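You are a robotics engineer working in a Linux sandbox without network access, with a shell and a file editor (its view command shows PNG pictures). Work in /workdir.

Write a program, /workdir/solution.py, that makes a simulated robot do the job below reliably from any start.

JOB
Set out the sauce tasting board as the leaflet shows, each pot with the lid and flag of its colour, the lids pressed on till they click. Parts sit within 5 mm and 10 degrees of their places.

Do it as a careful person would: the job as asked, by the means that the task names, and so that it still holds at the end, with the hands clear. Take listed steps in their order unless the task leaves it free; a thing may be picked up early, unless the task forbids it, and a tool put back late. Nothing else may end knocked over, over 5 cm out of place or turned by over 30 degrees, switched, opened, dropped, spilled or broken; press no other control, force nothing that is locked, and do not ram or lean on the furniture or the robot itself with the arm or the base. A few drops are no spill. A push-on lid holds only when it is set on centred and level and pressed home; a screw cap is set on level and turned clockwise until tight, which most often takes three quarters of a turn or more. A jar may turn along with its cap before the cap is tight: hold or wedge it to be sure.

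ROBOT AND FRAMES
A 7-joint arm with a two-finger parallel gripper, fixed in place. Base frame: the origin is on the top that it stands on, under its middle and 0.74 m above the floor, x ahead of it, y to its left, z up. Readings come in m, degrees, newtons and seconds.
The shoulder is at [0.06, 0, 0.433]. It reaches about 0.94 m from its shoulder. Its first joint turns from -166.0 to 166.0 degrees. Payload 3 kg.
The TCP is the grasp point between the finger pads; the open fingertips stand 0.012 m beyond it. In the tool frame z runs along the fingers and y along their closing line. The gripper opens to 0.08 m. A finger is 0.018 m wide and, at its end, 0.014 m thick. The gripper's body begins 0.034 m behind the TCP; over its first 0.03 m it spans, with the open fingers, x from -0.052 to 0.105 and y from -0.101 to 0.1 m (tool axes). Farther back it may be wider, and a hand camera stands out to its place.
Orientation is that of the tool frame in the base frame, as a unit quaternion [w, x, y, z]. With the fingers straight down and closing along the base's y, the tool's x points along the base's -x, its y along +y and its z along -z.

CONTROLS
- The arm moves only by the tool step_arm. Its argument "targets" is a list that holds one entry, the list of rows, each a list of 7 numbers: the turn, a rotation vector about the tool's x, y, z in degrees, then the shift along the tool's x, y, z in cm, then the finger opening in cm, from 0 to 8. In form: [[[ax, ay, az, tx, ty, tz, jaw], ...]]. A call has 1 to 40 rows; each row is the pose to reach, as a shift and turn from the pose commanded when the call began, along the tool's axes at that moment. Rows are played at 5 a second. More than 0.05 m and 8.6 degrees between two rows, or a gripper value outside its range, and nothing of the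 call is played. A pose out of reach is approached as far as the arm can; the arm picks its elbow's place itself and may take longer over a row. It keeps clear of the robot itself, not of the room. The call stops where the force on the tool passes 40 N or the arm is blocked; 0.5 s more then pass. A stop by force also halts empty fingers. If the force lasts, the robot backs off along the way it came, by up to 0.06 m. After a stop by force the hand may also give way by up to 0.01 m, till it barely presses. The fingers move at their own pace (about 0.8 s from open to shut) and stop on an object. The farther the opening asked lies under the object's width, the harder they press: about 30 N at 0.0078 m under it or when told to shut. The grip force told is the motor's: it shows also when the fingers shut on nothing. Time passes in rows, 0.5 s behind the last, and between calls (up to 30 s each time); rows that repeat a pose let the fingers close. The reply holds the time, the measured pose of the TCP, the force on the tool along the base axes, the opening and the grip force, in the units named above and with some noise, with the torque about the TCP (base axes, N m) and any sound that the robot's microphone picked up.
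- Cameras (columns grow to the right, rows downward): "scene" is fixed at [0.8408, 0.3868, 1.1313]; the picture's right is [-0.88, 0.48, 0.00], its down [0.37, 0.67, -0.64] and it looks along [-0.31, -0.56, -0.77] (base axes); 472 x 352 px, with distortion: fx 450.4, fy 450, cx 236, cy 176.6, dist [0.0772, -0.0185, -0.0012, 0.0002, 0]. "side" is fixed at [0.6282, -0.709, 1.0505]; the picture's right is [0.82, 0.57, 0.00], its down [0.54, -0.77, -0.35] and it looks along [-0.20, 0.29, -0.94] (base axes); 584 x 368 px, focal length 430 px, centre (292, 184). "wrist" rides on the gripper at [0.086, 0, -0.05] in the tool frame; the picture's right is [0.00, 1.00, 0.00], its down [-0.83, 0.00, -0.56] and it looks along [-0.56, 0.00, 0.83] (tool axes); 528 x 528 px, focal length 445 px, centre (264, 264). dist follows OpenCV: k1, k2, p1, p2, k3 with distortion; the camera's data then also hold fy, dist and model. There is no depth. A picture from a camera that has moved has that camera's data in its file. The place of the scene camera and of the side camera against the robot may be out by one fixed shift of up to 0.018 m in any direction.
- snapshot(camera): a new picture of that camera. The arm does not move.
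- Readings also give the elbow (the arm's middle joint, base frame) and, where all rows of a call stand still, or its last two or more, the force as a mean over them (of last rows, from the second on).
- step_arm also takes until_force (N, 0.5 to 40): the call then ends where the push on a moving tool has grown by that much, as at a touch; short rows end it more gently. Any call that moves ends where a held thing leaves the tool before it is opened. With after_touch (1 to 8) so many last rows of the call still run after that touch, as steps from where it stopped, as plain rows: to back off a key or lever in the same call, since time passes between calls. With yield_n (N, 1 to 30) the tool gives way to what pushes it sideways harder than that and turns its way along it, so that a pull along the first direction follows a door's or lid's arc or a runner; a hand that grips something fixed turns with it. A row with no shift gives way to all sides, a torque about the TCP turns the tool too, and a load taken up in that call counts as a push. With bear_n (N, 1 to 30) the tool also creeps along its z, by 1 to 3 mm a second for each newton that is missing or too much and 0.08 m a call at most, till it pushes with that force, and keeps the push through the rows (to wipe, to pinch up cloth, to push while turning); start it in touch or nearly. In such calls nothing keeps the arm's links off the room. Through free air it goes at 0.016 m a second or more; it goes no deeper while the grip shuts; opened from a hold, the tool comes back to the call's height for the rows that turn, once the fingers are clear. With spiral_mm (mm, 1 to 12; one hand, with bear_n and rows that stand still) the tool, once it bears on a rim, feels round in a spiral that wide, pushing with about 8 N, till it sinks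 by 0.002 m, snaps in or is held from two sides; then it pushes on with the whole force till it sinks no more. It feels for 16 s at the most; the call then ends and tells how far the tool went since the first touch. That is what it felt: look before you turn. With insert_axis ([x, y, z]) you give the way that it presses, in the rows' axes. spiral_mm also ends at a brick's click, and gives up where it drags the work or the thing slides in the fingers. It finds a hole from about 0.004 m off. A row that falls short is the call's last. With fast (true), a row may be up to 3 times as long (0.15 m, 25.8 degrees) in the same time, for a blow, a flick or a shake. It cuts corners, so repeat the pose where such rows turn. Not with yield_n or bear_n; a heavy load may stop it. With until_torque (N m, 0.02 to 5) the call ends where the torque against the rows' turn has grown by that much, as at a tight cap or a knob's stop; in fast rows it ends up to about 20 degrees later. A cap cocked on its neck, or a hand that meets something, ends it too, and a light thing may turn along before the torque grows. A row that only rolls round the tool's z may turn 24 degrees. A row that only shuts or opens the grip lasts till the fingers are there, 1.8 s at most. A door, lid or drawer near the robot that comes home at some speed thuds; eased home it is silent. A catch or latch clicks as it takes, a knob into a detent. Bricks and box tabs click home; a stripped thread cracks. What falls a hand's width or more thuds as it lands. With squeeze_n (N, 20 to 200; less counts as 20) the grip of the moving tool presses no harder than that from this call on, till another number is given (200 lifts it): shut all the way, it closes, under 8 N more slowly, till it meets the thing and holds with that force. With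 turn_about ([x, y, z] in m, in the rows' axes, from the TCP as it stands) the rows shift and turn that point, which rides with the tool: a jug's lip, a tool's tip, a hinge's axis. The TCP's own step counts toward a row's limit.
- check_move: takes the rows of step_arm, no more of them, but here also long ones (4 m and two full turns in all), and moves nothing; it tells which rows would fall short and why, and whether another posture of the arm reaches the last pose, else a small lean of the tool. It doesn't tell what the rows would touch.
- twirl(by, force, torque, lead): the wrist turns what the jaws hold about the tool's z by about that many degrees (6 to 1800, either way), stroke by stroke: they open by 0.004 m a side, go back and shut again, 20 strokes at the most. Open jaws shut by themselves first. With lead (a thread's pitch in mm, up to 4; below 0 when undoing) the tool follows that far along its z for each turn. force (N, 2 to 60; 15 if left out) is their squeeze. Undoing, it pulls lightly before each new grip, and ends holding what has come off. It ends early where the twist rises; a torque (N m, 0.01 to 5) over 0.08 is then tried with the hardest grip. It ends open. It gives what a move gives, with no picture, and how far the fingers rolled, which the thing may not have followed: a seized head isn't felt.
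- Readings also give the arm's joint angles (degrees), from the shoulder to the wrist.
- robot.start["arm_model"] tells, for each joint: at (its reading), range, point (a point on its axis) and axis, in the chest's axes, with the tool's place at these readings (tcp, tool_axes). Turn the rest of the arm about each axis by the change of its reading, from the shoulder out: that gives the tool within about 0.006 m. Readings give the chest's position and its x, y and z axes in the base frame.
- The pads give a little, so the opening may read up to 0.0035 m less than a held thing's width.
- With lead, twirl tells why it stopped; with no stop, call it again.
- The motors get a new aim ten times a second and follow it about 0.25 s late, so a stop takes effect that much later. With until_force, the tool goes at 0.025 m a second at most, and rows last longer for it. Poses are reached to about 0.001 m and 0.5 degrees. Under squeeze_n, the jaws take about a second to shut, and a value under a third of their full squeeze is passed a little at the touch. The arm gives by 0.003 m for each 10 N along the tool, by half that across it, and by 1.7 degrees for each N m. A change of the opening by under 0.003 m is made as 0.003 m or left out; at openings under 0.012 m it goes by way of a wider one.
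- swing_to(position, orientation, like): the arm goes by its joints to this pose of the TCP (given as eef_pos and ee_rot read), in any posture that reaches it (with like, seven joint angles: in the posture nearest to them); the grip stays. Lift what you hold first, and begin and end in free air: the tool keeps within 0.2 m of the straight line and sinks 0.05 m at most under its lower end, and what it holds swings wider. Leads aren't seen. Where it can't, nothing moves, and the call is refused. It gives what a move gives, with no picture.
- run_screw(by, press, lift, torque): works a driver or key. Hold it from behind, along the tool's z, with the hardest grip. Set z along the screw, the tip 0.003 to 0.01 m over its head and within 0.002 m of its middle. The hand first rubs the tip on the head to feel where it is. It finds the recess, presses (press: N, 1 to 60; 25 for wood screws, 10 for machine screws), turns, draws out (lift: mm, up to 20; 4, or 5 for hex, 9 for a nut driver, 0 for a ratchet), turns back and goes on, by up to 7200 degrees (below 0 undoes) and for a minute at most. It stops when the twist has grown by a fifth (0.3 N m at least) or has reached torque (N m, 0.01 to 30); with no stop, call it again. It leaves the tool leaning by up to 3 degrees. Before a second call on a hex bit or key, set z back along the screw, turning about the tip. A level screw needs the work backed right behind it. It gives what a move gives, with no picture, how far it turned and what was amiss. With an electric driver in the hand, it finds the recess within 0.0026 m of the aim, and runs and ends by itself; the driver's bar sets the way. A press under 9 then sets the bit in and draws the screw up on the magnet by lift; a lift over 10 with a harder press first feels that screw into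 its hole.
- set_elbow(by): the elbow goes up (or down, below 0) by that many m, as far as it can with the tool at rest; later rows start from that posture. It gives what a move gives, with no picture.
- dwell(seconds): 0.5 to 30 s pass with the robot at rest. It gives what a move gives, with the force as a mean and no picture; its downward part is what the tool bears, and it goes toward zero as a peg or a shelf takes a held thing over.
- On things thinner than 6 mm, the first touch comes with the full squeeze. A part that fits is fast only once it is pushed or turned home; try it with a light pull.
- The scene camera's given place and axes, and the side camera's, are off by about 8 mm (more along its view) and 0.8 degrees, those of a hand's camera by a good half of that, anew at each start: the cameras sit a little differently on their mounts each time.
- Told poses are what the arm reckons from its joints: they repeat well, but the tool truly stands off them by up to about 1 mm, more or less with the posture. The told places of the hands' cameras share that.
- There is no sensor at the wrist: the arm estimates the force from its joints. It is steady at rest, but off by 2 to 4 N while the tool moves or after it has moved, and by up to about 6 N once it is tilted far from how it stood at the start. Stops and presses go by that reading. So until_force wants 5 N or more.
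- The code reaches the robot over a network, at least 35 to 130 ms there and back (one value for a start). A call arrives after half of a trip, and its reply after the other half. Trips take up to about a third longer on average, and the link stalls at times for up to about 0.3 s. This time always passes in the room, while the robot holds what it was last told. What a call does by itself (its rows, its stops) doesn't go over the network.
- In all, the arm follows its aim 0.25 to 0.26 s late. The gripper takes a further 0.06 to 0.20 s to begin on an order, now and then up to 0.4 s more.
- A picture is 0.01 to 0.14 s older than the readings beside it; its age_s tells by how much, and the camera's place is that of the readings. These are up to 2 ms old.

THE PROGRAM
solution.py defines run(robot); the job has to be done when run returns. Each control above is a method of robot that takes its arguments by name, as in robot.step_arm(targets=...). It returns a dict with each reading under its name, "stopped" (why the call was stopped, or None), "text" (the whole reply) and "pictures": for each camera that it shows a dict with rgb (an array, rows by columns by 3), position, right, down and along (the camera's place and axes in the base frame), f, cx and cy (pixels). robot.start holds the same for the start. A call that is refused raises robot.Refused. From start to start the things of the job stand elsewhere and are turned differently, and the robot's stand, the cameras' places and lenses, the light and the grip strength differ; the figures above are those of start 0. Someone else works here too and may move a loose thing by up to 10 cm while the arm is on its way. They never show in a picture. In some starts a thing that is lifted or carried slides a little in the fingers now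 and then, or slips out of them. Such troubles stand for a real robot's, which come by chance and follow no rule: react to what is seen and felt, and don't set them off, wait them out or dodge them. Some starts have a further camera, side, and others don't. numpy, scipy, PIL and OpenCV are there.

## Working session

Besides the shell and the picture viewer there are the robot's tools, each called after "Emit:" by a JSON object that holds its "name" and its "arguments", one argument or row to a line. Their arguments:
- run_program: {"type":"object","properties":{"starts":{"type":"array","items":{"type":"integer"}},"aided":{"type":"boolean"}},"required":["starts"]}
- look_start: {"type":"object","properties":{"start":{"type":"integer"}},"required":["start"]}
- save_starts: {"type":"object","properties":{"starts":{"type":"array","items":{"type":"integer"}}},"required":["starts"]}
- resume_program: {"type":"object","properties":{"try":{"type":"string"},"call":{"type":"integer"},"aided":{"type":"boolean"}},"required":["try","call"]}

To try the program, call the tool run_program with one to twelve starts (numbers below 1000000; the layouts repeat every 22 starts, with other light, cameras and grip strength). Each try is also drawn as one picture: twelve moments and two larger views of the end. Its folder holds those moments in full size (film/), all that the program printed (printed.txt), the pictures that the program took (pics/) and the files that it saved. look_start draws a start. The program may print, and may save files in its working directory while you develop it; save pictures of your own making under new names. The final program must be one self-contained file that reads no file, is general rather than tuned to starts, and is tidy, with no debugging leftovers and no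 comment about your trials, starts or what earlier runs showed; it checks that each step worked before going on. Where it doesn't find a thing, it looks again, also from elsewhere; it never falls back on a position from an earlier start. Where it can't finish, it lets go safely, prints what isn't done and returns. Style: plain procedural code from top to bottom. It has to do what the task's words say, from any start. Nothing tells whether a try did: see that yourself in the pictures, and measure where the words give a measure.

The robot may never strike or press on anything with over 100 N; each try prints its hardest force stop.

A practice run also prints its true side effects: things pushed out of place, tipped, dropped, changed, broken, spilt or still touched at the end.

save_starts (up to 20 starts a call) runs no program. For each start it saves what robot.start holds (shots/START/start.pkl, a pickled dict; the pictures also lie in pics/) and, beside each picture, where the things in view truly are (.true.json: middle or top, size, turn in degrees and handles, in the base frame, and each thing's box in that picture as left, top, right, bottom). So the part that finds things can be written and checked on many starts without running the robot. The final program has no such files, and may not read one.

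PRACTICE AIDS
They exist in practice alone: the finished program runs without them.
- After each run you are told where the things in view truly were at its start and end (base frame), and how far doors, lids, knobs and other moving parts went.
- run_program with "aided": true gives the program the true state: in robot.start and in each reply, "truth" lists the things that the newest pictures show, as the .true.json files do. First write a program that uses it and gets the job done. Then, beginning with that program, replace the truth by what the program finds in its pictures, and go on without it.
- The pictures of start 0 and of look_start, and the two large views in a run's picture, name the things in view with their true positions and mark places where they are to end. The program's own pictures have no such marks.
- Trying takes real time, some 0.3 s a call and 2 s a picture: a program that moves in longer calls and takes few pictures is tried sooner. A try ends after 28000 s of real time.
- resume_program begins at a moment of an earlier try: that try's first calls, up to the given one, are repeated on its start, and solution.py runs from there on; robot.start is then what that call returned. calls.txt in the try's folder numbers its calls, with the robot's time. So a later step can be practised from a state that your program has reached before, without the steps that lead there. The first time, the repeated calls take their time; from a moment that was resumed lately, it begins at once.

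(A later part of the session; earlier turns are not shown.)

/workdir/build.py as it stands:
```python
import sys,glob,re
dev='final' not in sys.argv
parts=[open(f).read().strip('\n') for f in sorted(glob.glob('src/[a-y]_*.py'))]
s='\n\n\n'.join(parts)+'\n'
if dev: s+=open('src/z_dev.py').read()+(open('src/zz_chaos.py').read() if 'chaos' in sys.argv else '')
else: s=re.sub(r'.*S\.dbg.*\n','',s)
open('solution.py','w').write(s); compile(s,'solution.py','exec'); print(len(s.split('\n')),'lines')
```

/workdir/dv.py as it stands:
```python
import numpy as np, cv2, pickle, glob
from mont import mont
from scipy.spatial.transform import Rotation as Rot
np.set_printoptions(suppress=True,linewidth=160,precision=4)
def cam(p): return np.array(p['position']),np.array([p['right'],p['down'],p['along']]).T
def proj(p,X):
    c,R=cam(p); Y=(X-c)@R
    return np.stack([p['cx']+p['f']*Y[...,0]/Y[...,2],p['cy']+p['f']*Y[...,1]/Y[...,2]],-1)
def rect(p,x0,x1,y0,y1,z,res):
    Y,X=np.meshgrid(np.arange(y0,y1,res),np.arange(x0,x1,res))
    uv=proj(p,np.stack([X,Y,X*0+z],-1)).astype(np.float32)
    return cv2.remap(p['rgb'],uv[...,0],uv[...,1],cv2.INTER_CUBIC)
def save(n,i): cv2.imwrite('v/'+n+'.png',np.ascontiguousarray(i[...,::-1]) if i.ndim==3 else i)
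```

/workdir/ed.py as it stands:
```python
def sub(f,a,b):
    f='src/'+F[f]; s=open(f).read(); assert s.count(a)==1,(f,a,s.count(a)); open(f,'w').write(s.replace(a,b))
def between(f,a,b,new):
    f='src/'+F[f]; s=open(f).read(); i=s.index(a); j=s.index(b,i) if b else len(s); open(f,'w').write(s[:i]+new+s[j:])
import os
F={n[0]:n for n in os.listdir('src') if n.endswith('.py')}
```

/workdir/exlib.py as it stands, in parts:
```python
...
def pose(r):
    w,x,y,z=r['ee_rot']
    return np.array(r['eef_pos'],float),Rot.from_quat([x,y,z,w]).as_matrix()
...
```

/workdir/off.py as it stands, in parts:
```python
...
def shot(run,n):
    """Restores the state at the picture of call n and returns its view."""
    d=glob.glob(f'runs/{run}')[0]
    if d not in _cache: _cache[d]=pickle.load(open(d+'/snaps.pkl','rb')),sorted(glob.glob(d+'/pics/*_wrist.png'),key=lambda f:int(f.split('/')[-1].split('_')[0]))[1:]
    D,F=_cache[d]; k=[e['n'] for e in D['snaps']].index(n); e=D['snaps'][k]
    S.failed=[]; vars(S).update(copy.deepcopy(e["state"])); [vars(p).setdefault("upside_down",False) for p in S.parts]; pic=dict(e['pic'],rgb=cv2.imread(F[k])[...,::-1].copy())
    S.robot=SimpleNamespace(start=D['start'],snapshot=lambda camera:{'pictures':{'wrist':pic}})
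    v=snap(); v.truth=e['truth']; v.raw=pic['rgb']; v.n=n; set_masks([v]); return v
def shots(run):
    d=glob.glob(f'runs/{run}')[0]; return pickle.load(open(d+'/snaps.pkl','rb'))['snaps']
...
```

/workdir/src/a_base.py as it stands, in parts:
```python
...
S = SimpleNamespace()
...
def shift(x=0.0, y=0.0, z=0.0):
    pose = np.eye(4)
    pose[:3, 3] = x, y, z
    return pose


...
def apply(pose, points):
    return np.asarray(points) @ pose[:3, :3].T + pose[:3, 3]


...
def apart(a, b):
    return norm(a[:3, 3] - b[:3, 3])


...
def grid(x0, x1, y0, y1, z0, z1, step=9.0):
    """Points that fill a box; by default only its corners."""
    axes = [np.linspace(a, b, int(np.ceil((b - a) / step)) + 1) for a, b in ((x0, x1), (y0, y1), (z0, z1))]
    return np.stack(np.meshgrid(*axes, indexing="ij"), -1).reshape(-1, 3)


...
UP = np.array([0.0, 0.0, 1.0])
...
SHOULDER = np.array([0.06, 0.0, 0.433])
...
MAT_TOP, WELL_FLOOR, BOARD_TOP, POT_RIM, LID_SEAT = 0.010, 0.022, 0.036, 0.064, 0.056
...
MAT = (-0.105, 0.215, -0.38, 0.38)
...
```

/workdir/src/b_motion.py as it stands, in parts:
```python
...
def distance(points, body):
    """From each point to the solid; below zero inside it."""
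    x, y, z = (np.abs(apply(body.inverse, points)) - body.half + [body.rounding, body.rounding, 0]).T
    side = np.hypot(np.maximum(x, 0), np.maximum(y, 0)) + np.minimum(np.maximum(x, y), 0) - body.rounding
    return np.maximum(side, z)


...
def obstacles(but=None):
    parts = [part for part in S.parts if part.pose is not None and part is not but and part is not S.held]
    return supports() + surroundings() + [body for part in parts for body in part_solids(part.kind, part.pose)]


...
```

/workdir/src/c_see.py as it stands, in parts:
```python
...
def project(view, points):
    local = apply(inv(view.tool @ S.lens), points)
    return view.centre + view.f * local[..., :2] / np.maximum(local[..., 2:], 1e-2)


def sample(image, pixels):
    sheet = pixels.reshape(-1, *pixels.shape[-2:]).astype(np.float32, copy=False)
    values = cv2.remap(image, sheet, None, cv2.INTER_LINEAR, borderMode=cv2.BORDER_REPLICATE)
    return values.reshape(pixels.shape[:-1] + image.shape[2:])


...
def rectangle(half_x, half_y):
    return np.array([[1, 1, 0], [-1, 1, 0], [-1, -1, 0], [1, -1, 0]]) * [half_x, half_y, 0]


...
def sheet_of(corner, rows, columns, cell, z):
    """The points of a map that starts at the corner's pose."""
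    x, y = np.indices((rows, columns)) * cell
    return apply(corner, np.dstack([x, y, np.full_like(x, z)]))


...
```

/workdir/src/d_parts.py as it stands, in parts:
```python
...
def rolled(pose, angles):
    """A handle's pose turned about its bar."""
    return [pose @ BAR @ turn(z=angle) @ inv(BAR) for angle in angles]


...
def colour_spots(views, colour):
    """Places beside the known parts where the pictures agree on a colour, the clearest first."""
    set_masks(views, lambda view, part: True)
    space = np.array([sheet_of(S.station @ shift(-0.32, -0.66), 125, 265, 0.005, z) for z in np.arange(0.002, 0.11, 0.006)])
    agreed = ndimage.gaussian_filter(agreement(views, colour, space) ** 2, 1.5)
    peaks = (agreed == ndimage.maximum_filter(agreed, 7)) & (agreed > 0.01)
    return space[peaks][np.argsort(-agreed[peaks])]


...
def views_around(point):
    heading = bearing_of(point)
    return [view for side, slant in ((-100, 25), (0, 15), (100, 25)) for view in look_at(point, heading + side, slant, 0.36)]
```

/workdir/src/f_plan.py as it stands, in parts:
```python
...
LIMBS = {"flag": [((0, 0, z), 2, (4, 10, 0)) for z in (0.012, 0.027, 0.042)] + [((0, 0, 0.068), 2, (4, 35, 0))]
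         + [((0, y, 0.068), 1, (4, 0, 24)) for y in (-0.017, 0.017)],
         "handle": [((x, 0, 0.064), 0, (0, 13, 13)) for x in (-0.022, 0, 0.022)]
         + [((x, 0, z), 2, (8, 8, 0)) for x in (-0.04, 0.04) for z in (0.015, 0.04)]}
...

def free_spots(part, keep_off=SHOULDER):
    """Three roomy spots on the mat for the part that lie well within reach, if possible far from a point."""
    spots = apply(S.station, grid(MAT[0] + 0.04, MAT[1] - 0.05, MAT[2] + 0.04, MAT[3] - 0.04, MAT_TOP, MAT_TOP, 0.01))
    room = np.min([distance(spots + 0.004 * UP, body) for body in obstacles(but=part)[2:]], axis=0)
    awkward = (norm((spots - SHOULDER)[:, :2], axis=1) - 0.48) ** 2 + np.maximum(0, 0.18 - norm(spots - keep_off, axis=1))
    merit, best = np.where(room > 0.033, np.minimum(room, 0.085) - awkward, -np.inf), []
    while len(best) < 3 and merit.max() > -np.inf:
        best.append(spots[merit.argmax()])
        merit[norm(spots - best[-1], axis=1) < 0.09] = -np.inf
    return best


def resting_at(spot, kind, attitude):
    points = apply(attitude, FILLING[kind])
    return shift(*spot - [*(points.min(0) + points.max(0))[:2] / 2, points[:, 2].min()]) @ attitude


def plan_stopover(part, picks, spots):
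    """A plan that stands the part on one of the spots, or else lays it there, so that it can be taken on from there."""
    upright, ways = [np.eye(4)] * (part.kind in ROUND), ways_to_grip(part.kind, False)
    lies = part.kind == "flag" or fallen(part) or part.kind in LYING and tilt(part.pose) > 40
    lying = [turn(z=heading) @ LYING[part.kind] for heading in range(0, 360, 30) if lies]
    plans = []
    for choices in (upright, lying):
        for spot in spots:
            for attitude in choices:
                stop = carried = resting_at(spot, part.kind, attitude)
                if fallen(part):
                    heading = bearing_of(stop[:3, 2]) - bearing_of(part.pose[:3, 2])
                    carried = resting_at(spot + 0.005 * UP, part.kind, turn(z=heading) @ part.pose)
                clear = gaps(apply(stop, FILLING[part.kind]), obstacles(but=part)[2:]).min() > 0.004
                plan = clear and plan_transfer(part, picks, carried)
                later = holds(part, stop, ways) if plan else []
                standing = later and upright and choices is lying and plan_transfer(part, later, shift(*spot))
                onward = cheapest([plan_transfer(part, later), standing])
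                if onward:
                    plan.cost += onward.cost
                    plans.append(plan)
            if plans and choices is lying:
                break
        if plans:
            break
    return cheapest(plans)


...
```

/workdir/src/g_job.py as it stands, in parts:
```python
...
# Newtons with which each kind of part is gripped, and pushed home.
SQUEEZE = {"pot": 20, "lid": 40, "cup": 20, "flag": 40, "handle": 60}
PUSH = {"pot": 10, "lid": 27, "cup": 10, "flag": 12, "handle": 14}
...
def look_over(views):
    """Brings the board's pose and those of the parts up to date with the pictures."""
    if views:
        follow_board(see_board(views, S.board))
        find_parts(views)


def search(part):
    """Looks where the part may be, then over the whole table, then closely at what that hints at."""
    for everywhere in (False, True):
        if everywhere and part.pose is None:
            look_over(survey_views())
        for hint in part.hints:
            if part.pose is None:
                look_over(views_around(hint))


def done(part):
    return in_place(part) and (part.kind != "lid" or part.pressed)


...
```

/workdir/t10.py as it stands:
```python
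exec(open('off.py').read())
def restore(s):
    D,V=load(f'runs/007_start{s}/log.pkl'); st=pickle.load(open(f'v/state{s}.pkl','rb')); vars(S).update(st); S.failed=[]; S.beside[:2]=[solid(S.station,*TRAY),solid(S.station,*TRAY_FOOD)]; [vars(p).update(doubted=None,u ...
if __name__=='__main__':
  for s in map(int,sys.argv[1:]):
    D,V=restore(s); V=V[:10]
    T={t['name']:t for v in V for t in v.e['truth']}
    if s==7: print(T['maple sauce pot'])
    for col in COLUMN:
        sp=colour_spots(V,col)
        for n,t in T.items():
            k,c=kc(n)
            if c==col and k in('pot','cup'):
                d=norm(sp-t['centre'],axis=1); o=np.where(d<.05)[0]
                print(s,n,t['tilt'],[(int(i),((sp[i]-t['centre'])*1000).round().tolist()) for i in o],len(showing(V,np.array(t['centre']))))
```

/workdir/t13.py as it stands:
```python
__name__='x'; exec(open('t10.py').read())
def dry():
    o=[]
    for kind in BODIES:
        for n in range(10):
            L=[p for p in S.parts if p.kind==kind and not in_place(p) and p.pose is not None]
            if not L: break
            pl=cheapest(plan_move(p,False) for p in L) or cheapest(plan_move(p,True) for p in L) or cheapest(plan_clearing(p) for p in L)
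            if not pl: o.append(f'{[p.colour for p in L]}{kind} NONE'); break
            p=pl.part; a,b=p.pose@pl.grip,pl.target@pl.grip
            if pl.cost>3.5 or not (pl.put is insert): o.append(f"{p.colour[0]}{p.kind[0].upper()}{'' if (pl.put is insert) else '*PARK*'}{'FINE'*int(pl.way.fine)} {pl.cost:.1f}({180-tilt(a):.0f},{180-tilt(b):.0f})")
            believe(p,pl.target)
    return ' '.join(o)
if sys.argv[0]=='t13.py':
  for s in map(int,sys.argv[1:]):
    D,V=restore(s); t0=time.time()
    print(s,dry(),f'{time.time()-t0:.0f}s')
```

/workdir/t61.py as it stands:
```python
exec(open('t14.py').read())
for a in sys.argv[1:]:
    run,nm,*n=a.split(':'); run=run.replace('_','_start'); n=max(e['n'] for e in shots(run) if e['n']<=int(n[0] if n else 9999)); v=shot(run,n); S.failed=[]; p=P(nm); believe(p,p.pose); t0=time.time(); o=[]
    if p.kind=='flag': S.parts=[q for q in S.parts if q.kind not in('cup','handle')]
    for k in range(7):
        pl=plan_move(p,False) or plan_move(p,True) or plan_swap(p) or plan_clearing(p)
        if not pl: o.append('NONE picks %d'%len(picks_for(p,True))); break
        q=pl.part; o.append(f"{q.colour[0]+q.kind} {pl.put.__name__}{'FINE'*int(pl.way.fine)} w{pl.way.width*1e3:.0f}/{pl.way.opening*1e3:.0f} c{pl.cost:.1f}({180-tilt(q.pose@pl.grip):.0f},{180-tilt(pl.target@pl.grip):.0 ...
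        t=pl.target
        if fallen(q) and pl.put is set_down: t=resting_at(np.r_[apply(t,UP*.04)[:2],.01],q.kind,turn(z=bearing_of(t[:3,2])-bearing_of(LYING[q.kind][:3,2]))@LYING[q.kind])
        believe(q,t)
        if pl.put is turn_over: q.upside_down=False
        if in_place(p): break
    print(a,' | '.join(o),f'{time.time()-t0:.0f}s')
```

```bash
cd /workdir; for r in 212 220 228 234 250 242; do echo "== $r"; awk '/PLAN/{on=($0~/cup PARK/)||($0~/cup final cost ([3-9]|[0-9][0-9])/)||($0~/pot PARK/)} on' runs/027_start$r/log.txt | grep -E "PLAN|confirm|see_held|lose|w[345][0-9]\.|left the" | grep -v -E "w5[3-9]" | sed -E "s/^ *[0-9.]+ //; s/ q \[[^]]*\]//; s/; the comm.*//; s/ F \[[^]]*\]//; s/\[0\.[0-9]+,.*\] at/at/; s/ moved.*//; s/ +/ /g" | cut -c1-130; done
```

```text
== 212
#265 == PLAN green_cup PARK cost 13.9 lean 16,17 FINE
#269 confirm green_cup 0.18 at [333 -801 22] tilt 87 err [0.7 -1.8 1.1] ttilt 86
#271 . step_ 7 {'squeeze_n': 20} [331.8 -774.0 27.3] w40.6 
#272 . step_ 6 [331.8 -774.0 67.4] w40.6 
#274 . step_ 27 [479.1 -126.6 64.4] w40.6 
#275 see_held [1.2 0.3 0.2][0.1 -1.0 0.4] at [491 -149 60] tilt 84 err [1.4 -0.5 0.9] ttilt 84
#276 . step_ 24 {'until_force': 6} [479.7 -128.7 37.5] w40.6 STOP stopped in row 12: the force on the tool changed by as much as w
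#279 confirm green_cup 0.21 at [495 -150 32] tilt 86 err [1.8 -1.1 -0.1] ttilt 86
#279 == PLAN green_cup PARK cost 7.1 lean 26,60 
#284 confirm green_cup 0.05 at [493 -149 32] tilt 86 err [-0.1 0.2 -0.1] ttilt 86
#286 . step_ 7 {'squeeze_n': 20} [500.1 -162.0 38.1] w44.6 
#287 . step_ 6 [499.7 -161.7 78.2] w44.6 
#289 . step_ 21 [496.1 -150.9 101.1] w44.6 
#290 . step_ 24 {'until_force': 6} [495.5 -151.0 70.8] w44.6 STOP stopped in row 13: the force on the tool changed by as much as w
#293 confirm green_cup 0.13 at [489 -151 55] tilt 0 err [0.5 -0.1 0.2] ttilt 0
== 220
#265 == PLAN green_cup PARK cost 12.6 lean 10,10 
#269 confirm green_cup 0.18 at [180 -793 22] tilt 87 err [-0.1 -1.1 1.1] ttilt 86
#271 . step_ 7 {'squeeze_n': 20} [179.5 -794.7 25.5] w44.2 
#272 . step_ 6 [179.6 -795.0 65.5] w31.9 !STOP stopped in row 6: the held thing left the tool
#272 !lose green_cup
#273 . step_ 7 [179.6 -794.6 65.5] w45.3 
#274 . step_ 7 [180.3 -785.1 124.7] w45.3 
#283 == PLAN green_cup PARK cost 12.6 lean 11,10 
#287 confirm green_cup 0.09 at [180 -794 22] tilt 85 err [-0.5 -0.3 0.2] ttilt 86
#289 . step_ 7 {'squeeze_n': 20} [179.2 -797.5 24.8] w44.4 
#290 . step_ 6 [179.8 -797.4 64.7] w44.4 
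#292 . step_ 28 [439.5 -152.0 66.1] w44.4 
#293 . step_ 24 {'until_force': 6} [440.1 -152.0 35.0] w44.4 STOP stopped in row 13: the force on the tool changed by as much as w
#296 confirm green_cup 0.11 at [438 -149 32] tilt 86 err [0.1 -0.4 0.9] ttilt 86
#296 == PLAN green_cup PARK cost 7.0 lean 26,60 
#300 confirm green_cup 0.09 at [438 -149 32] tilt 86 err [0.2 -0.4 0.9] ttilt 86
#302 . step_ 7 {'squeeze_n': 20} [445.3 -162.4 38.4] w44.5 
#303 . step_ 6 [445.1 -162.1 78.2] w44.5 
#305 . step_ 21 [445.8 -156.9 101.0] w19.6 !STOP stopped in row 10: the held thing left the tool
#305 !lose green_cup
#306 . step_ 7 [445.7 -156.9 101.0] w32.1 
#307 . step_ 7 [480.2 -168.9 149.3] w32.1 
#317 == PLAN green_cup PARK cost 14.1 lean 19,10 
#321 confirm green_cup 0.09 at [343 -125 32] tilt 85 err [-0.2 -0.0 0.3] ttilt 86
#323 . step_ 7 {'squeeze_n': 20} [342.9 -126.2 34.4] w44.1 
#324 . step_ 6 [343.2 -126.7 74.3] w44.1 
#326 . step_ 22 [439.6 -150.1 63.8] w44.1 
#327 . step_ 24 {'until_force': 6} [440.9 -150.2 34.6] w44.1 STOP stopped in row 12: the force on the tool changed by as much as w
#330 confirm green_cup 0.08 at [436 -151 32] tilt 86 err [0.8 -0.3 -0.1] ttilt 86
#330 == PLAN green_cup PARK cost 7.3 lean 26,60 
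#334 confirm green_cup 0.09 at [436 -152 32] tilt 86 err [0.9 -0.8 -0.1] ttilt 86
#336 . step_ 7 {'squeeze_n': 20} [435.5 -137.7 38.4] w44.9 
#337 . step_ 6 [435.3 -137.8 78.5] w44.9 
#339 . step_ 18 [446.4 -150.6 99.5] w44.9 
#340 . step_ 24 {'until_force': 6} [446.0 -150.5 68.9] w44.9 STOP stopped in row 13: the force on the tool changed by as much as w
#343 confirm green_cup 0.17 at [441 -150 55] tilt 0 err [-0.0 1.0 0.2] ttilt 0
== 228
#79 == PLAN yellow_pot PARK cost 13.9 lean 48,48 FINE
#83 confirm yellow_pot 0.20 at [739 522 31] tilt 0 err [-0.7 -0.2 0.0] ttilt 0
#85 . step_ 7 {'squeeze_n': 20} [735.5 520.2 51.6] w49.5 
#87 . step_ 27 [735.0 499.3 92.7] w37.5 !STOP stopped in row 15: the held thing left the tool
#87 !lose yellow_pot
#88 . step_ 7 [735.1 499.3 92.8] w50.4 
#89 . step_ 7 [690.4 499.8 133.3] w50.4 
#99 == PLAN yellow_pot PARK cost 12.4 lean 48,48 
#103 confirm yellow_pot 0.18 at [737 506 31] tilt 0 err [-1.3 0.3 0.0] ttilt 0
#105 . step_ 7 {'squeeze_n': 20} [737.5 506.2 53.6] w49.8 
#106 . step_ 6 [737.5 506.5 93.1] w49.8 
#108 . step_ 26 [140.8 480.0 83.6] w49.8 
#109 . step_ 24 {'until_force': 6} [140.4 480.3 53.6] w49.8 STOP stopped in row 13: the force on the tool changed by as much as wa
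#112 confirm yellow_pot 0.24 at [140 481 31] tilt 0 err [-0.8 0.8 0.0] ttilt 0
#289 == PLAN orange_cup PARK cost 13.7 lean 18,17 FINE
#293 confirm orange_cup 0.15 at [839 340 22] tilt 86 err [1.2 1.4 -0.1] ttilt 86
#295 . step_ 7 {'squeeze_n': 20} [813.3 331.7 25.9] w40.5 
#296 . step_ 6 [813.8 332.1 66.3] w40.5 
#298 . step_ 31 [62.9 451.3 65.6] w14.7 !STOP stopped in row 31: the held thing left the tool
#298 !lose orange_cup
#309 == PLAN orange_cup PARK cost 7.0 lean 23,60 
#314 confirm orange_cup 0.10 at [78 473 33] tilt 85 err [1.4 3.1 0.6] ttilt 86
#316 . step_ 7 {'squeeze_n': 20} [84.8 485.3 38.8] w44.4 
#317 . step_ 6 [84.3 485.9 78.9] w44.4 
#319 . step_ 22 [168.3 474.8 99.4] w44.4 
#320 . step_ 24 {'until_force': 6} [168.5 475.0 73.2] w44.4 STOP stopped in row 11: the force on the tool changed by as much as wa
#323 confirm orange_cup 0.16 at [169 470 55] tilt 0 err [-0.8 0.5 0.2] ttilt 0
== 234
#250 == PLAN green_cup PARK cost 13.8 lean 16,17 FINE
#254 confirm green_cup 0.20 at [333 -800 22] tilt 87 err [1.0 -0.7 1.1] ttilt 86
#256 . step_ 7 {'squeeze_n': 20} [330.9 -773.0 25.8] w40.3 
#257 . step_ 6 [330.9 -773.2 66.3] w40.3 
#259 . step_ 27 [473.7 -124.5 65.9] w40.3 
#260 see_held [0.2 0.5 0.6][0.0 -0.2 0.1] at [487 -148 62] tilt 86 err [0.9 0.2 0.0] ttilt 85
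#261 . step_ 24 {'until_force': 6} [473.1 -124.7 36.0] w40.3 STOP stopped in row 13: the force on the tool changed by as much as w
#264 confirm green_cup 0.23 at [489 -147 32] tilt 86 err [1.2 -1.4 -0.1] ttilt 86
#264 == PLAN green_cup PARK cost 7.2 lean 26,60 
#269 confirm green_cup 0.13 at [487 -146 32] tilt 86 err [-0.8 0.1 -0.1] ttilt 86
#271 . step_ 7 {'squeeze_n': 20} [495.2 -157.5 37.9] w44.4 
#272 . step_ 6 [495.2 -158.4 79.0] w44.4 
#274 . step_ 21 [495.4 -148.9 98.5] w44.4 
#275 . step_ 24 {'until_force': 6} [495.1 -149.0 69.4] w44.4 STOP stopped in row 12: the force on the tool changed by as much as w
#278 confirm green_cup 0.19 at [490 -148 55] tilt 0 err [0.0 0.5 0.2] ttilt 0
== 250
#80 == PLAN yellow_pot PARK cost 14.4 lean 48,48 FINE
#84 confirm yellow_pot 0.20 at [740 522 31] tilt 0 err [-0.1 -0.5 0.0] ttilt 0
#86 . step_ 7 {'squeeze_n': 20} [735.8 522.0 54.3] w50.0 
#87 . step_ 6 [734.6 522.3 94.1] w50.0 
#89 . step_ 25 [140.2 483.6 82.9] w50.0 
#90 . step_ 24 {'until_force': 6} [140.0 484.1 54.3] w50.0 STOP stopped in row 12: the force on the tool changed by as much as was
#93 confirm yellow_pot 0.21 at [141 480 31] tilt 0 err [0.2 0.7 0.0] ttilt 0
#274 == PLAN orange_cup PARK cost 13.6 lean 18,17 FINE
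#278 confirm orange_cup 0.10 at [839 339 22] tilt 85 err [1.7 -0.6 0.3] ttilt 86
#280 . step_ 7 {'squeeze_n': 20} [813.2 330.5 25.0] w40.2 
#281 . step_ 6 [813.3 330.8 64.8] w40.2 
#283 . step_ 32 [65.2 453.8 61.5] w40.2 
#284 see_held [-0.2 0.0 -0.6][-0.0 0.3 -0.1] at [79 477 59] tilt 86 err [1.0 0.9 1.1] ttilt 86
#285 . step_ 24 {'until_force': 6} [65.3 453.3 35.1] w40.2 STOP stopped in row 11: the force on the tool changed by as much as was
#288 confirm orange_cup 0.19 at [74 479 32] tilt 86 err [0.4 1.4 -0.1] ttilt 86
#288 == PLAN orange_cup PARK cost 7.1 lean 26,60 
#293 confirm orange_cup 0.09 at [74 477 32] tilt 86 err [-0.2 -0.7 -0.0] ttilt 86
#295 . step_ 7 {'squeeze_n': 20} [80.1 490.5 38.2] w44.6 
#296 . step_ 6 [80.4 490.1 78.0] w44.6 
#298 . step_ 22 [169.6 474.6 100.6] w44.6 
#299 . step_ 24 {'until_force': 6} [169.6 474.8 70.2] w44.6 STOP stopped in row 13: the force on the tool changed by as much as wa
#302 confirm orange_cup 0.19 at [170 469 55] tilt 0 err [0.2 0.4 0.2] ttilt 0
== 242
#265 == PLAN green_cup PARK cost 12.4 lean 11,10 
#269 confirm green_cup 0.18 at [180 -793 22] tilt 87 err [0.1 -1.2 1.1] ttilt 86
#271 . step_ 7 {'squeeze_n': 20} [181.7 -794.8 23.5] w44.1 
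#272 . step_ 6 [182.1 -794.5 63.3] w44.1 
#274 . step_ 28 [441.0 -152.0 65.1] w44.1 
#275 see_held [-0.6 -0.5 2.3][-0.1 -0.8 -0.8] at [440 -152 61] tilt 85 err [1.2 -1.8 -1.5] ttilt 85
#276 . step_ 23 {'until_force': 6} [441.2 -150.7 33.5] w44.1 STOP stopped in row 13: the force on the tool changed by as much as w
#279 confirm green_cup 0.12 at [440 -149 32] tilt 85 err [1.0 -0.1 1.2] ttilt 86
#279 == PLAN green_cup PARK cost 6.9 lean 25,60 
#284 confirm green_cup 0.12 at [440 -149 32] tilt 86 err [0.7 0.3 0.9] ttilt 86
#286 . step_ 7 {'squeeze_n': 20} [446.6 -161.7 38.1] w44.4 
#287 . step_ 6 [447.1 -161.5 78.1] w44.4 
#289 . step_ 21 [445.2 -151.2 100.0] w44.4 
#290 . step_ 24 {'until_force': 6} [445.8 -151.0 70.6] w44.4 STOP stopped in row 13: the force on the tool changed by as much as w
#293 confirm green_cup 0.17 at [440 -151 55] tilt 0 err [0.8 0.3 0.2] ttilt 0
```

```bash
cd /workdir && cat > t63.py <<'E'
exec(open('off.py').read())
import json
run='027_start228'; N=[e['n'] for e in shots(run)][-9:]; V=[shot(run,n) for n in N]
corner=S.station@shift(-.7,-.9); sh=sheet_of(corner,220,360,.005,.0)
cnt=sum(sample(v.mask,project(v,sh))*(apply(inv(v.tool@S.lens),sh)[...,2]>0) for v in V)
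img=np.nanmedian(np.array([np.where(sample(v.mask,project(v,sh))[...,None]>.9,sample(v.rgb,project(v,sh)),np.nan) for v in V]),axis=0); img=np.nan_to_num(img)
img[(cnt<1.5)]*=.45
r=norm((sh-SHOULDER)[...,:2],axis=2); img[abs(r-.86)<.003]=(255,0,255)
cv2.rectangle(img,(48,76),(313,201),(0,255,255),1)
ims=[cv2.resize(img.astype(np.uint8),None,fx=1.8,fy=1.8)]
run='027_start212'; N=[e['n'] for e in shots(run)][-9:]; V=[shot(run,n) for n in N]
corner=S.station@shift(-.7,-.9); sh=sheet_of(corner,220,360,.005,.0)
cnt=sum(sample(v.mask,project(v,sh))*(apply(inv(v.tool@S.lens),sh)[...,2]>0) for v in V)
img=np.nanmedian(np.array([np.where(sample(v.mask,project(v,sh))[...,None]>.9,sample(v.rgb,project(v,sh)),np.nan) for v in V]),axis=0); img=np.nan_to_num(img)
img[(cnt<1.5)]*=.45
r=norm((sh-SHOULDER)[...,:2],axis=2); img[abs(r-.86)<.003]=(255,0,255)
cv2.rectangle(img,(48,76),(313,201),(0,255,255),1)
ims.append(cv2.resize(img.astype(np.uint8),None,fx=1.8,fy=1.8))
save('a',np.hstack(ims))
E
python3 t63.py 2>&1 | grep -v -i warn | tail -3
```

```text
  img=np.nanmedian(np.array([np.where(sample(v.mask,project(v,sh))[...,None]>.9,sample(v.rgb,project(v,sh)),np.nan) for v in V]),axis=0); img=np.nan_to_num(img)
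  img=np.nanmedian(np.array([np.where(sample(v.mask,project(v,sh))[...,None]>.9,sample(v.rgb,project(v,sh)),np.nan) for v in V]),axis=0); img=np.nan_to_num(img)
```

View /workdir/v/a.png

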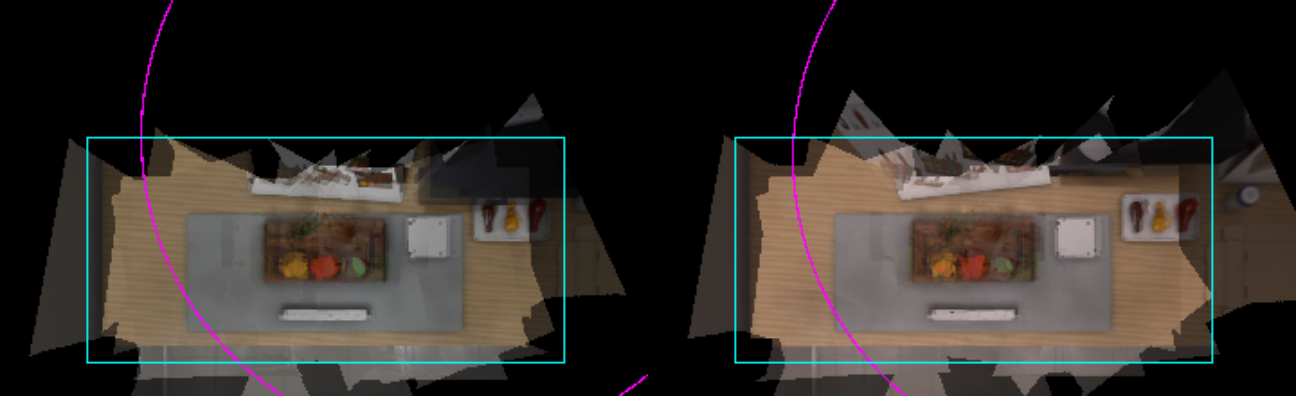

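```bash
cd /workdir && python3 - <<'E'
exec(open('ed.py').read())
between('g','def search(part):','def done(part):','''def follow_hints(part):
    for hint in part.hints:
        if part.pose is None:
            look_over(views_around(hint))


def search(part):
    """Looks where the part may be, then all over the mat, then at the table's ends, and closely at what each hints at."""
    follow_hints(part)
    for take_views in (survey_views, outer_views):
        if part.pose is None:
            look_over(take_views())
            follow_hints(part)


''')
s=open('src/d_parts.py').read().rstrip('\n')+'''


def outer_views():
    """Pictures of the table beyond both ends of the mat, where a part may have rolled."""
    return [view for spot in ((-0.33, -0.38, 0.02), (0.1, 0.52, 0.02)) for view in views_around(apply(S.station, spot))]
'''
open('src/d_parts.py','w').write(s)
sub('d','shift(-0.32, -0.66), 125, 265,','shift(-0.54, -0.66), 169, 277,')
sub('g','SQUEEZE = {"pot": 20, "lid": 40, "cup": 20,','SQUEEZE = {"pot": 30, "lid": 40, "cup": 30,')
sub('f','''def free_spots(part, keep_off=SHOULDER):
    """Three roomy spots on the mat for the part that lie well within reach, if possible far from a point."""''','''def free_spots(part, keep_off=SHOULDER):
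    """Three roomy spots on the mat that lie well within reach and near to the part, if possible far from a point."""''')
sub('f','''    merit, best = np.where(room > 0.033''','''    awkward += 0.15 * norm(spots - part.pose[:3, 3], axis=1) * (part.kind in ("pot", "cup"))
    merit, best = np.where(room > 0.033''')
E
sed -i 's/{pl.cost:.1f}({180-tilt(a):.0f},{180-tilt(b):.0f})")/{pl.cost:.1f}({180-tilt(a):.0f},{180-tilt(b):.0f})d{apart(a,b)*100:.0f}")/' t13.py; sed -i 's/if pl.cost>3.5 or not/if pl.cost>3.5 and p.kind!="handle" or not/' t13.py
(timeout 550 python3 t13.py 0 1 4 7 8 > /tmp/a.txt 2>&1 & timeout 550 python3 t13.py 9 10 11 12 > /tmp/b.txt 2>&1; wait; cat /tmp/a.txt /tmp/b.txt); cat t35.py
```

```text
0 gC*PARK* 12.2(12,10)d19 gC*PARK* 6.9(26,60)d4 34s
1 yP*PARK*FINE 25.6(31,32)d24 yP 19.2(23,60)d16 50s
4 oC*PARK* 7.4(27,60)d16 31s
7 gC*PARK* 12.8(18,22)d19 gC*PARK* 6.9(26,60)d6 44s
8 gC*PARK* 4.2(12,12)d11 yP 5.0(36,36)d27 oC*PARK*FINE 13.7(23,22)d16 oC*PARK* 7.0(26,60)d53 38s
9 gC*PARK* 12.5(15,2)d13 gC*PARK* 6.9(26,60)d5 36s
10 gP*PARK* 13.5(27,26)d20 gP 8.3(47,36)d36 66s
11 oP*PARK* 7.1(21,60)d11 42s
12 oP*PARK* 20.2(24,60)d33 gP*PARK*FINE 10.4(39,48)d11 rLFINE 10.8(18,18)d36 43s
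exec(open('t13.py').read())
for a in sys.argv[1:]:
    run,*n=a.split(':'); run=run.replace('_','_start'); v=shot(run,int(n[0]) if n else shots(run)[-1]['n']); t0=time.time(); print(a,dry(),f'{time.time()-t0:.0f}s')
```

```bash
cd /workdir && python3 - <<'E'
exec(open('ed.py').read())
sub('f',''' * (part.kind in ("pot", "cup"))''','')
sub('f','if plans and choices is lying:','if choices is lying and any(plan.cost < 15 for plan in plans):')
E
(timeout 570 python3 t13.py 1 8 10 12 > /tmp/a.txt 2>&1 & timeout 570 python3 t35.py 027_212:45 025_122:45 025_123:75 021_104:45 021_106:45 021_108:45 > /tmp/b.txt 2>&1; wait; cat /tmp/a.txt /tmp/b.txt)
```

```text
1 yP*PARK*FINE 23.3(19,8)d14 yP*PARK* 14.0(23,60)d16 69s
8 gC*PARK* 4.2(12,12)d11 yP 5.0(36,36)d27 oC*PARK*FINE 13.7(23,22)d16 oC*PARK* 7.0(26,60)d53 36s
10 gP*PARK* 13.5(27,26)d20 gP 8.3(47,36)d36 77s
12 oP*PARK* 20.2(24,60)d33 gP*PARK*FINE 10.4(39,48)d11 rLFINE 10.8(18,18)d36 42s
Traceback (most recent call last):
  File "/workdir/t35.py", line 3, in <module>
    run,*n=a.split(':'); run=run.replace('_','_start'); v=shot(run,int(n[0]) if n else shots(run)[-1]['n']); t0=time.time(); print(a,dry(),f'{time.time()-t0:.0f}s')
                                                          ~~~~^^^^^^^^^^^^^^^^^^^^^^^^^^^^^^^^^^^^^^^^^^^^^
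  File "<string>", line 30, in shot
ValueError: 45 is not in list
```

```bash
cd /workdir && grep -E "PLAN.*(flag|handle.) PARK|FLIP" runs/024_*/log.txt | sed -E 's/runs.(...)_start([0-9]+).log.txt: *[0-9.]+ #([0-9]+) == PLAN (\S+) (.*)/\1_\2:\4:\3 \5/' | awk -F: '!s[$1$2]++'
```

```text
024_0:yellow_flag:330 PARK cost 17.1 lean 0,0 FINE
024_0:black_handle-:561 PARK cost 17.4 lean 28,28 
024_1:yellow_flag:276 PARK cost 19.0 lean 24,24 FINE
024_11:black_handle+:432 PARK cost 23.4 lean 28,28 
024_11:black_handle-:495 PARK cost 18.8 lean 0,0 FINE
024_13:black_handle-:410 PARK cost 18.1 lean 24,24 FINE
024_13:black_handle+:450 PARK cost 24.8 lean 12,12 FINE
024_19:black_handle+:430 PARK cost 24.1 lean 27,27 
024_6:black_handle-:414 PARK cost 23.1 lean 58,58 
024_8:green_flag:311 PARK cost 17.9 lean 24,24 FINE
```

```bash
cd /workdir && python3 - <<'E'
exec(open('ed.py').read())
between('f','def free_spots(','def resting_at(','''def free_spots(part, keep_off=SHOULDER):
    """Roomy spots on the mat that lie well within reach, if possible far from a point; first those near to the part."""
    spots = apply(S.station, grid(MAT[0] + 0.04, MAT[1] - 0.05, MAT[2] + 0.04, MAT[3] - 0.04, MAT_TOP, MAT_TOP, 0.01))
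    room = np.min([distance(spots + 0.004 * UP, body) for body in obstacles(but=part)[2:]], axis=0)
    awkward = (norm((spots - SHOULDER)[:, :2], axis=1) - 0.48) ** 2 + np.maximum(0, 0.18 - norm(spots - keep_off, axis=1))
    merit, best = np.where(room > 0.033, np.minimum(room, 0.085) - awkward, -np.inf), []
    for pull in (0.15, 0.15, 0, 0, 0):
        if merit.max() > -np.inf:
            best.append(spots[np.argmax(merit - pull * norm(spots - part.pose[:3, 3], axis=1))])
            merit[norm(spots - best[-1], axis=1) < 0.07] = -np.inf
    return best


''')
sub('f','plan.cost += onward.cost\n','plan.cost += onward.cost + 2 * apart(part.pose, stop)\n')
sub('f','any(plan.cost < 15 for plan in plans)','any(plan.cost < (20 if part.kind in LIMBS else 15) for plan in plans)')
E
sed -i 's/v=shot(run,int(n\[0\]) if n else shots(run)\[-1\]\[.n.\])/v=shot(run,max(e["n"] for e in shots(run) if e["n"]<=int(n[0] if n else 9999))); S.held=None/' t35.py
(timeout 570 python3 t13.py 1 8 10 12 0 > /tmp/a.txt 2>&1 & timeout 570 python3 t35.py 027_212:42 025_122:42 025_123:42 021_104:42 021_106:42 021_108:42 > /tmp/b.txt 2>&1; wait; cat /tmp/a.txt /tmp/b.txt)
```

```text
1 yP*PARK*FINE 12.5(19,10)d60 yP 4.5(59,24)d41 75s
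8 gC*PARK* 4.4(12,12)d12 yP 4.8(36,36)d27 oC*PARK*FINE 14.0(23,22)d16 oC*PARK* 7.2(26,60)d4 42s
10 gP*PARK* 12.9(27,26)d19 gP 7.2(47,36)d37 83s
12 oP*PARK* 20.8(24,60)d33 gP*PARK*FINE 10.6(39,48)d13 rLFINE 10.8(18,18)d36 54s
0 gC*PARK* 12.6(12,10)d19 gC*PARK* 7.0(26,60)d4 42s
027_212:42 yP 4.0(36,36)d29 gC*PARK*FINE 14.0(16,16)d17 gC*PARK* 7.0(26,60)d4 39s
025_122:42 oP*PARK* 21.5(25,60)d33 gP*PARK*FINE 10.2(39,48)d13 rLFINE 13.3(24,24)d37 50s
025_123:42 yP*PARK* 9.6(12,14)d12 yP 5.1(47,36)d20 109s
021_104:42 rP*PARK* 10.8(11,11)d29 rP 5.7(47,36)d31 gC*PARK* 7.6(28,60)d16 68s
021_106:42 gP 3.6(48,36)d26 oP 3.6(24,24)d32 gC*PARK* 9.5(48,48)d18 yF 5.0(36,36)d22 34s
021_108:42 oC*PARK* 12.9(15,2)d11 oC*PARK* 7.4(26,60)d4 gC*PARK* 13.2(20,22)d17 gC*PARK* 7.4(29,60)d4 65s
```

```bash
cd /workdir && (timeout 570 python3 t61.py 024_0:yellow_flag:335 024_0:black_handle-:566 024_1:yellow_flag:281 024_11:black_handle+:437 024_11:black_handle-:499 > /tmp/a.txt 2>&1 & timeout 570 python3 t61.py 024_13:black_handle-:414 024_13:black_handle+:454 024_19:black_handle+:435 024_6:black_handle-:419 024_11:orange_lid:245 025_118:green_lid:192 > /tmp/b.txt 2>&1; wait; cat /tmp/a.txt /tmp/b.txt)
```

```text
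024_0:yellow_flag:335 yflag set_downFINE w10/19 c17.4(0,0) | yflag insert w35/48 c8.8(54,36) 5s
024_0:black_handle-:566 bhandle set_down w8/21 c19.6(27,27) | bhandle insert w8/21 c7.6(51,36) 2s
024_1:yellow_flag:281 yflag set_downFINE w24/33 c19.4(24,24) | yflag insert w35/48 c8.8(54,36) 4s
024_11:black_handle+:437 bhandle set_down w8/21 c25.5(27,27) | bhandle insert w8/21 c16.2(51,36) 23s
024_11:black_handle-:499 bhandle set_downFINE w8/17 c22.0(12,12) | bhandle insert w8/21 c7.6(51,36) 17s
024_13:black_handle-:414 bhandle set_downFINE w8/17 c20.4(24,24) | bhandle insert w8/21 c7.6(51,36) 17s
024_13:black_handle+:454 bhandle set_downFINE w8/17 c28.8(12,12) | bhandle insert w8/21 c16.5(51,36) 28s
024_19:black_handle+:435 bhandle set_down w8/21 c26.9(27,27) | bhandle insert w8/21 c16.4(51,36) 21s
024_6:black_handle-:419 bhandle set_down w8/21 c19.5(48,48) | bhandle insert w8/21 c7.6(51,36) 1s
024_11:orange_lid:245 yflag set_down w35/48 c22.0(36,54) | olid insert w58/71 c3.9(12,12) 10s
025_118:green_lid:192 gflag set_down w35/48 c26.7(36,54) | rflag set_down w35/48 c22.3(36,54) | NONE picks 0 27s
```

```bash
cd /workdir && python3 build.py
```

```text
1695 lines
```

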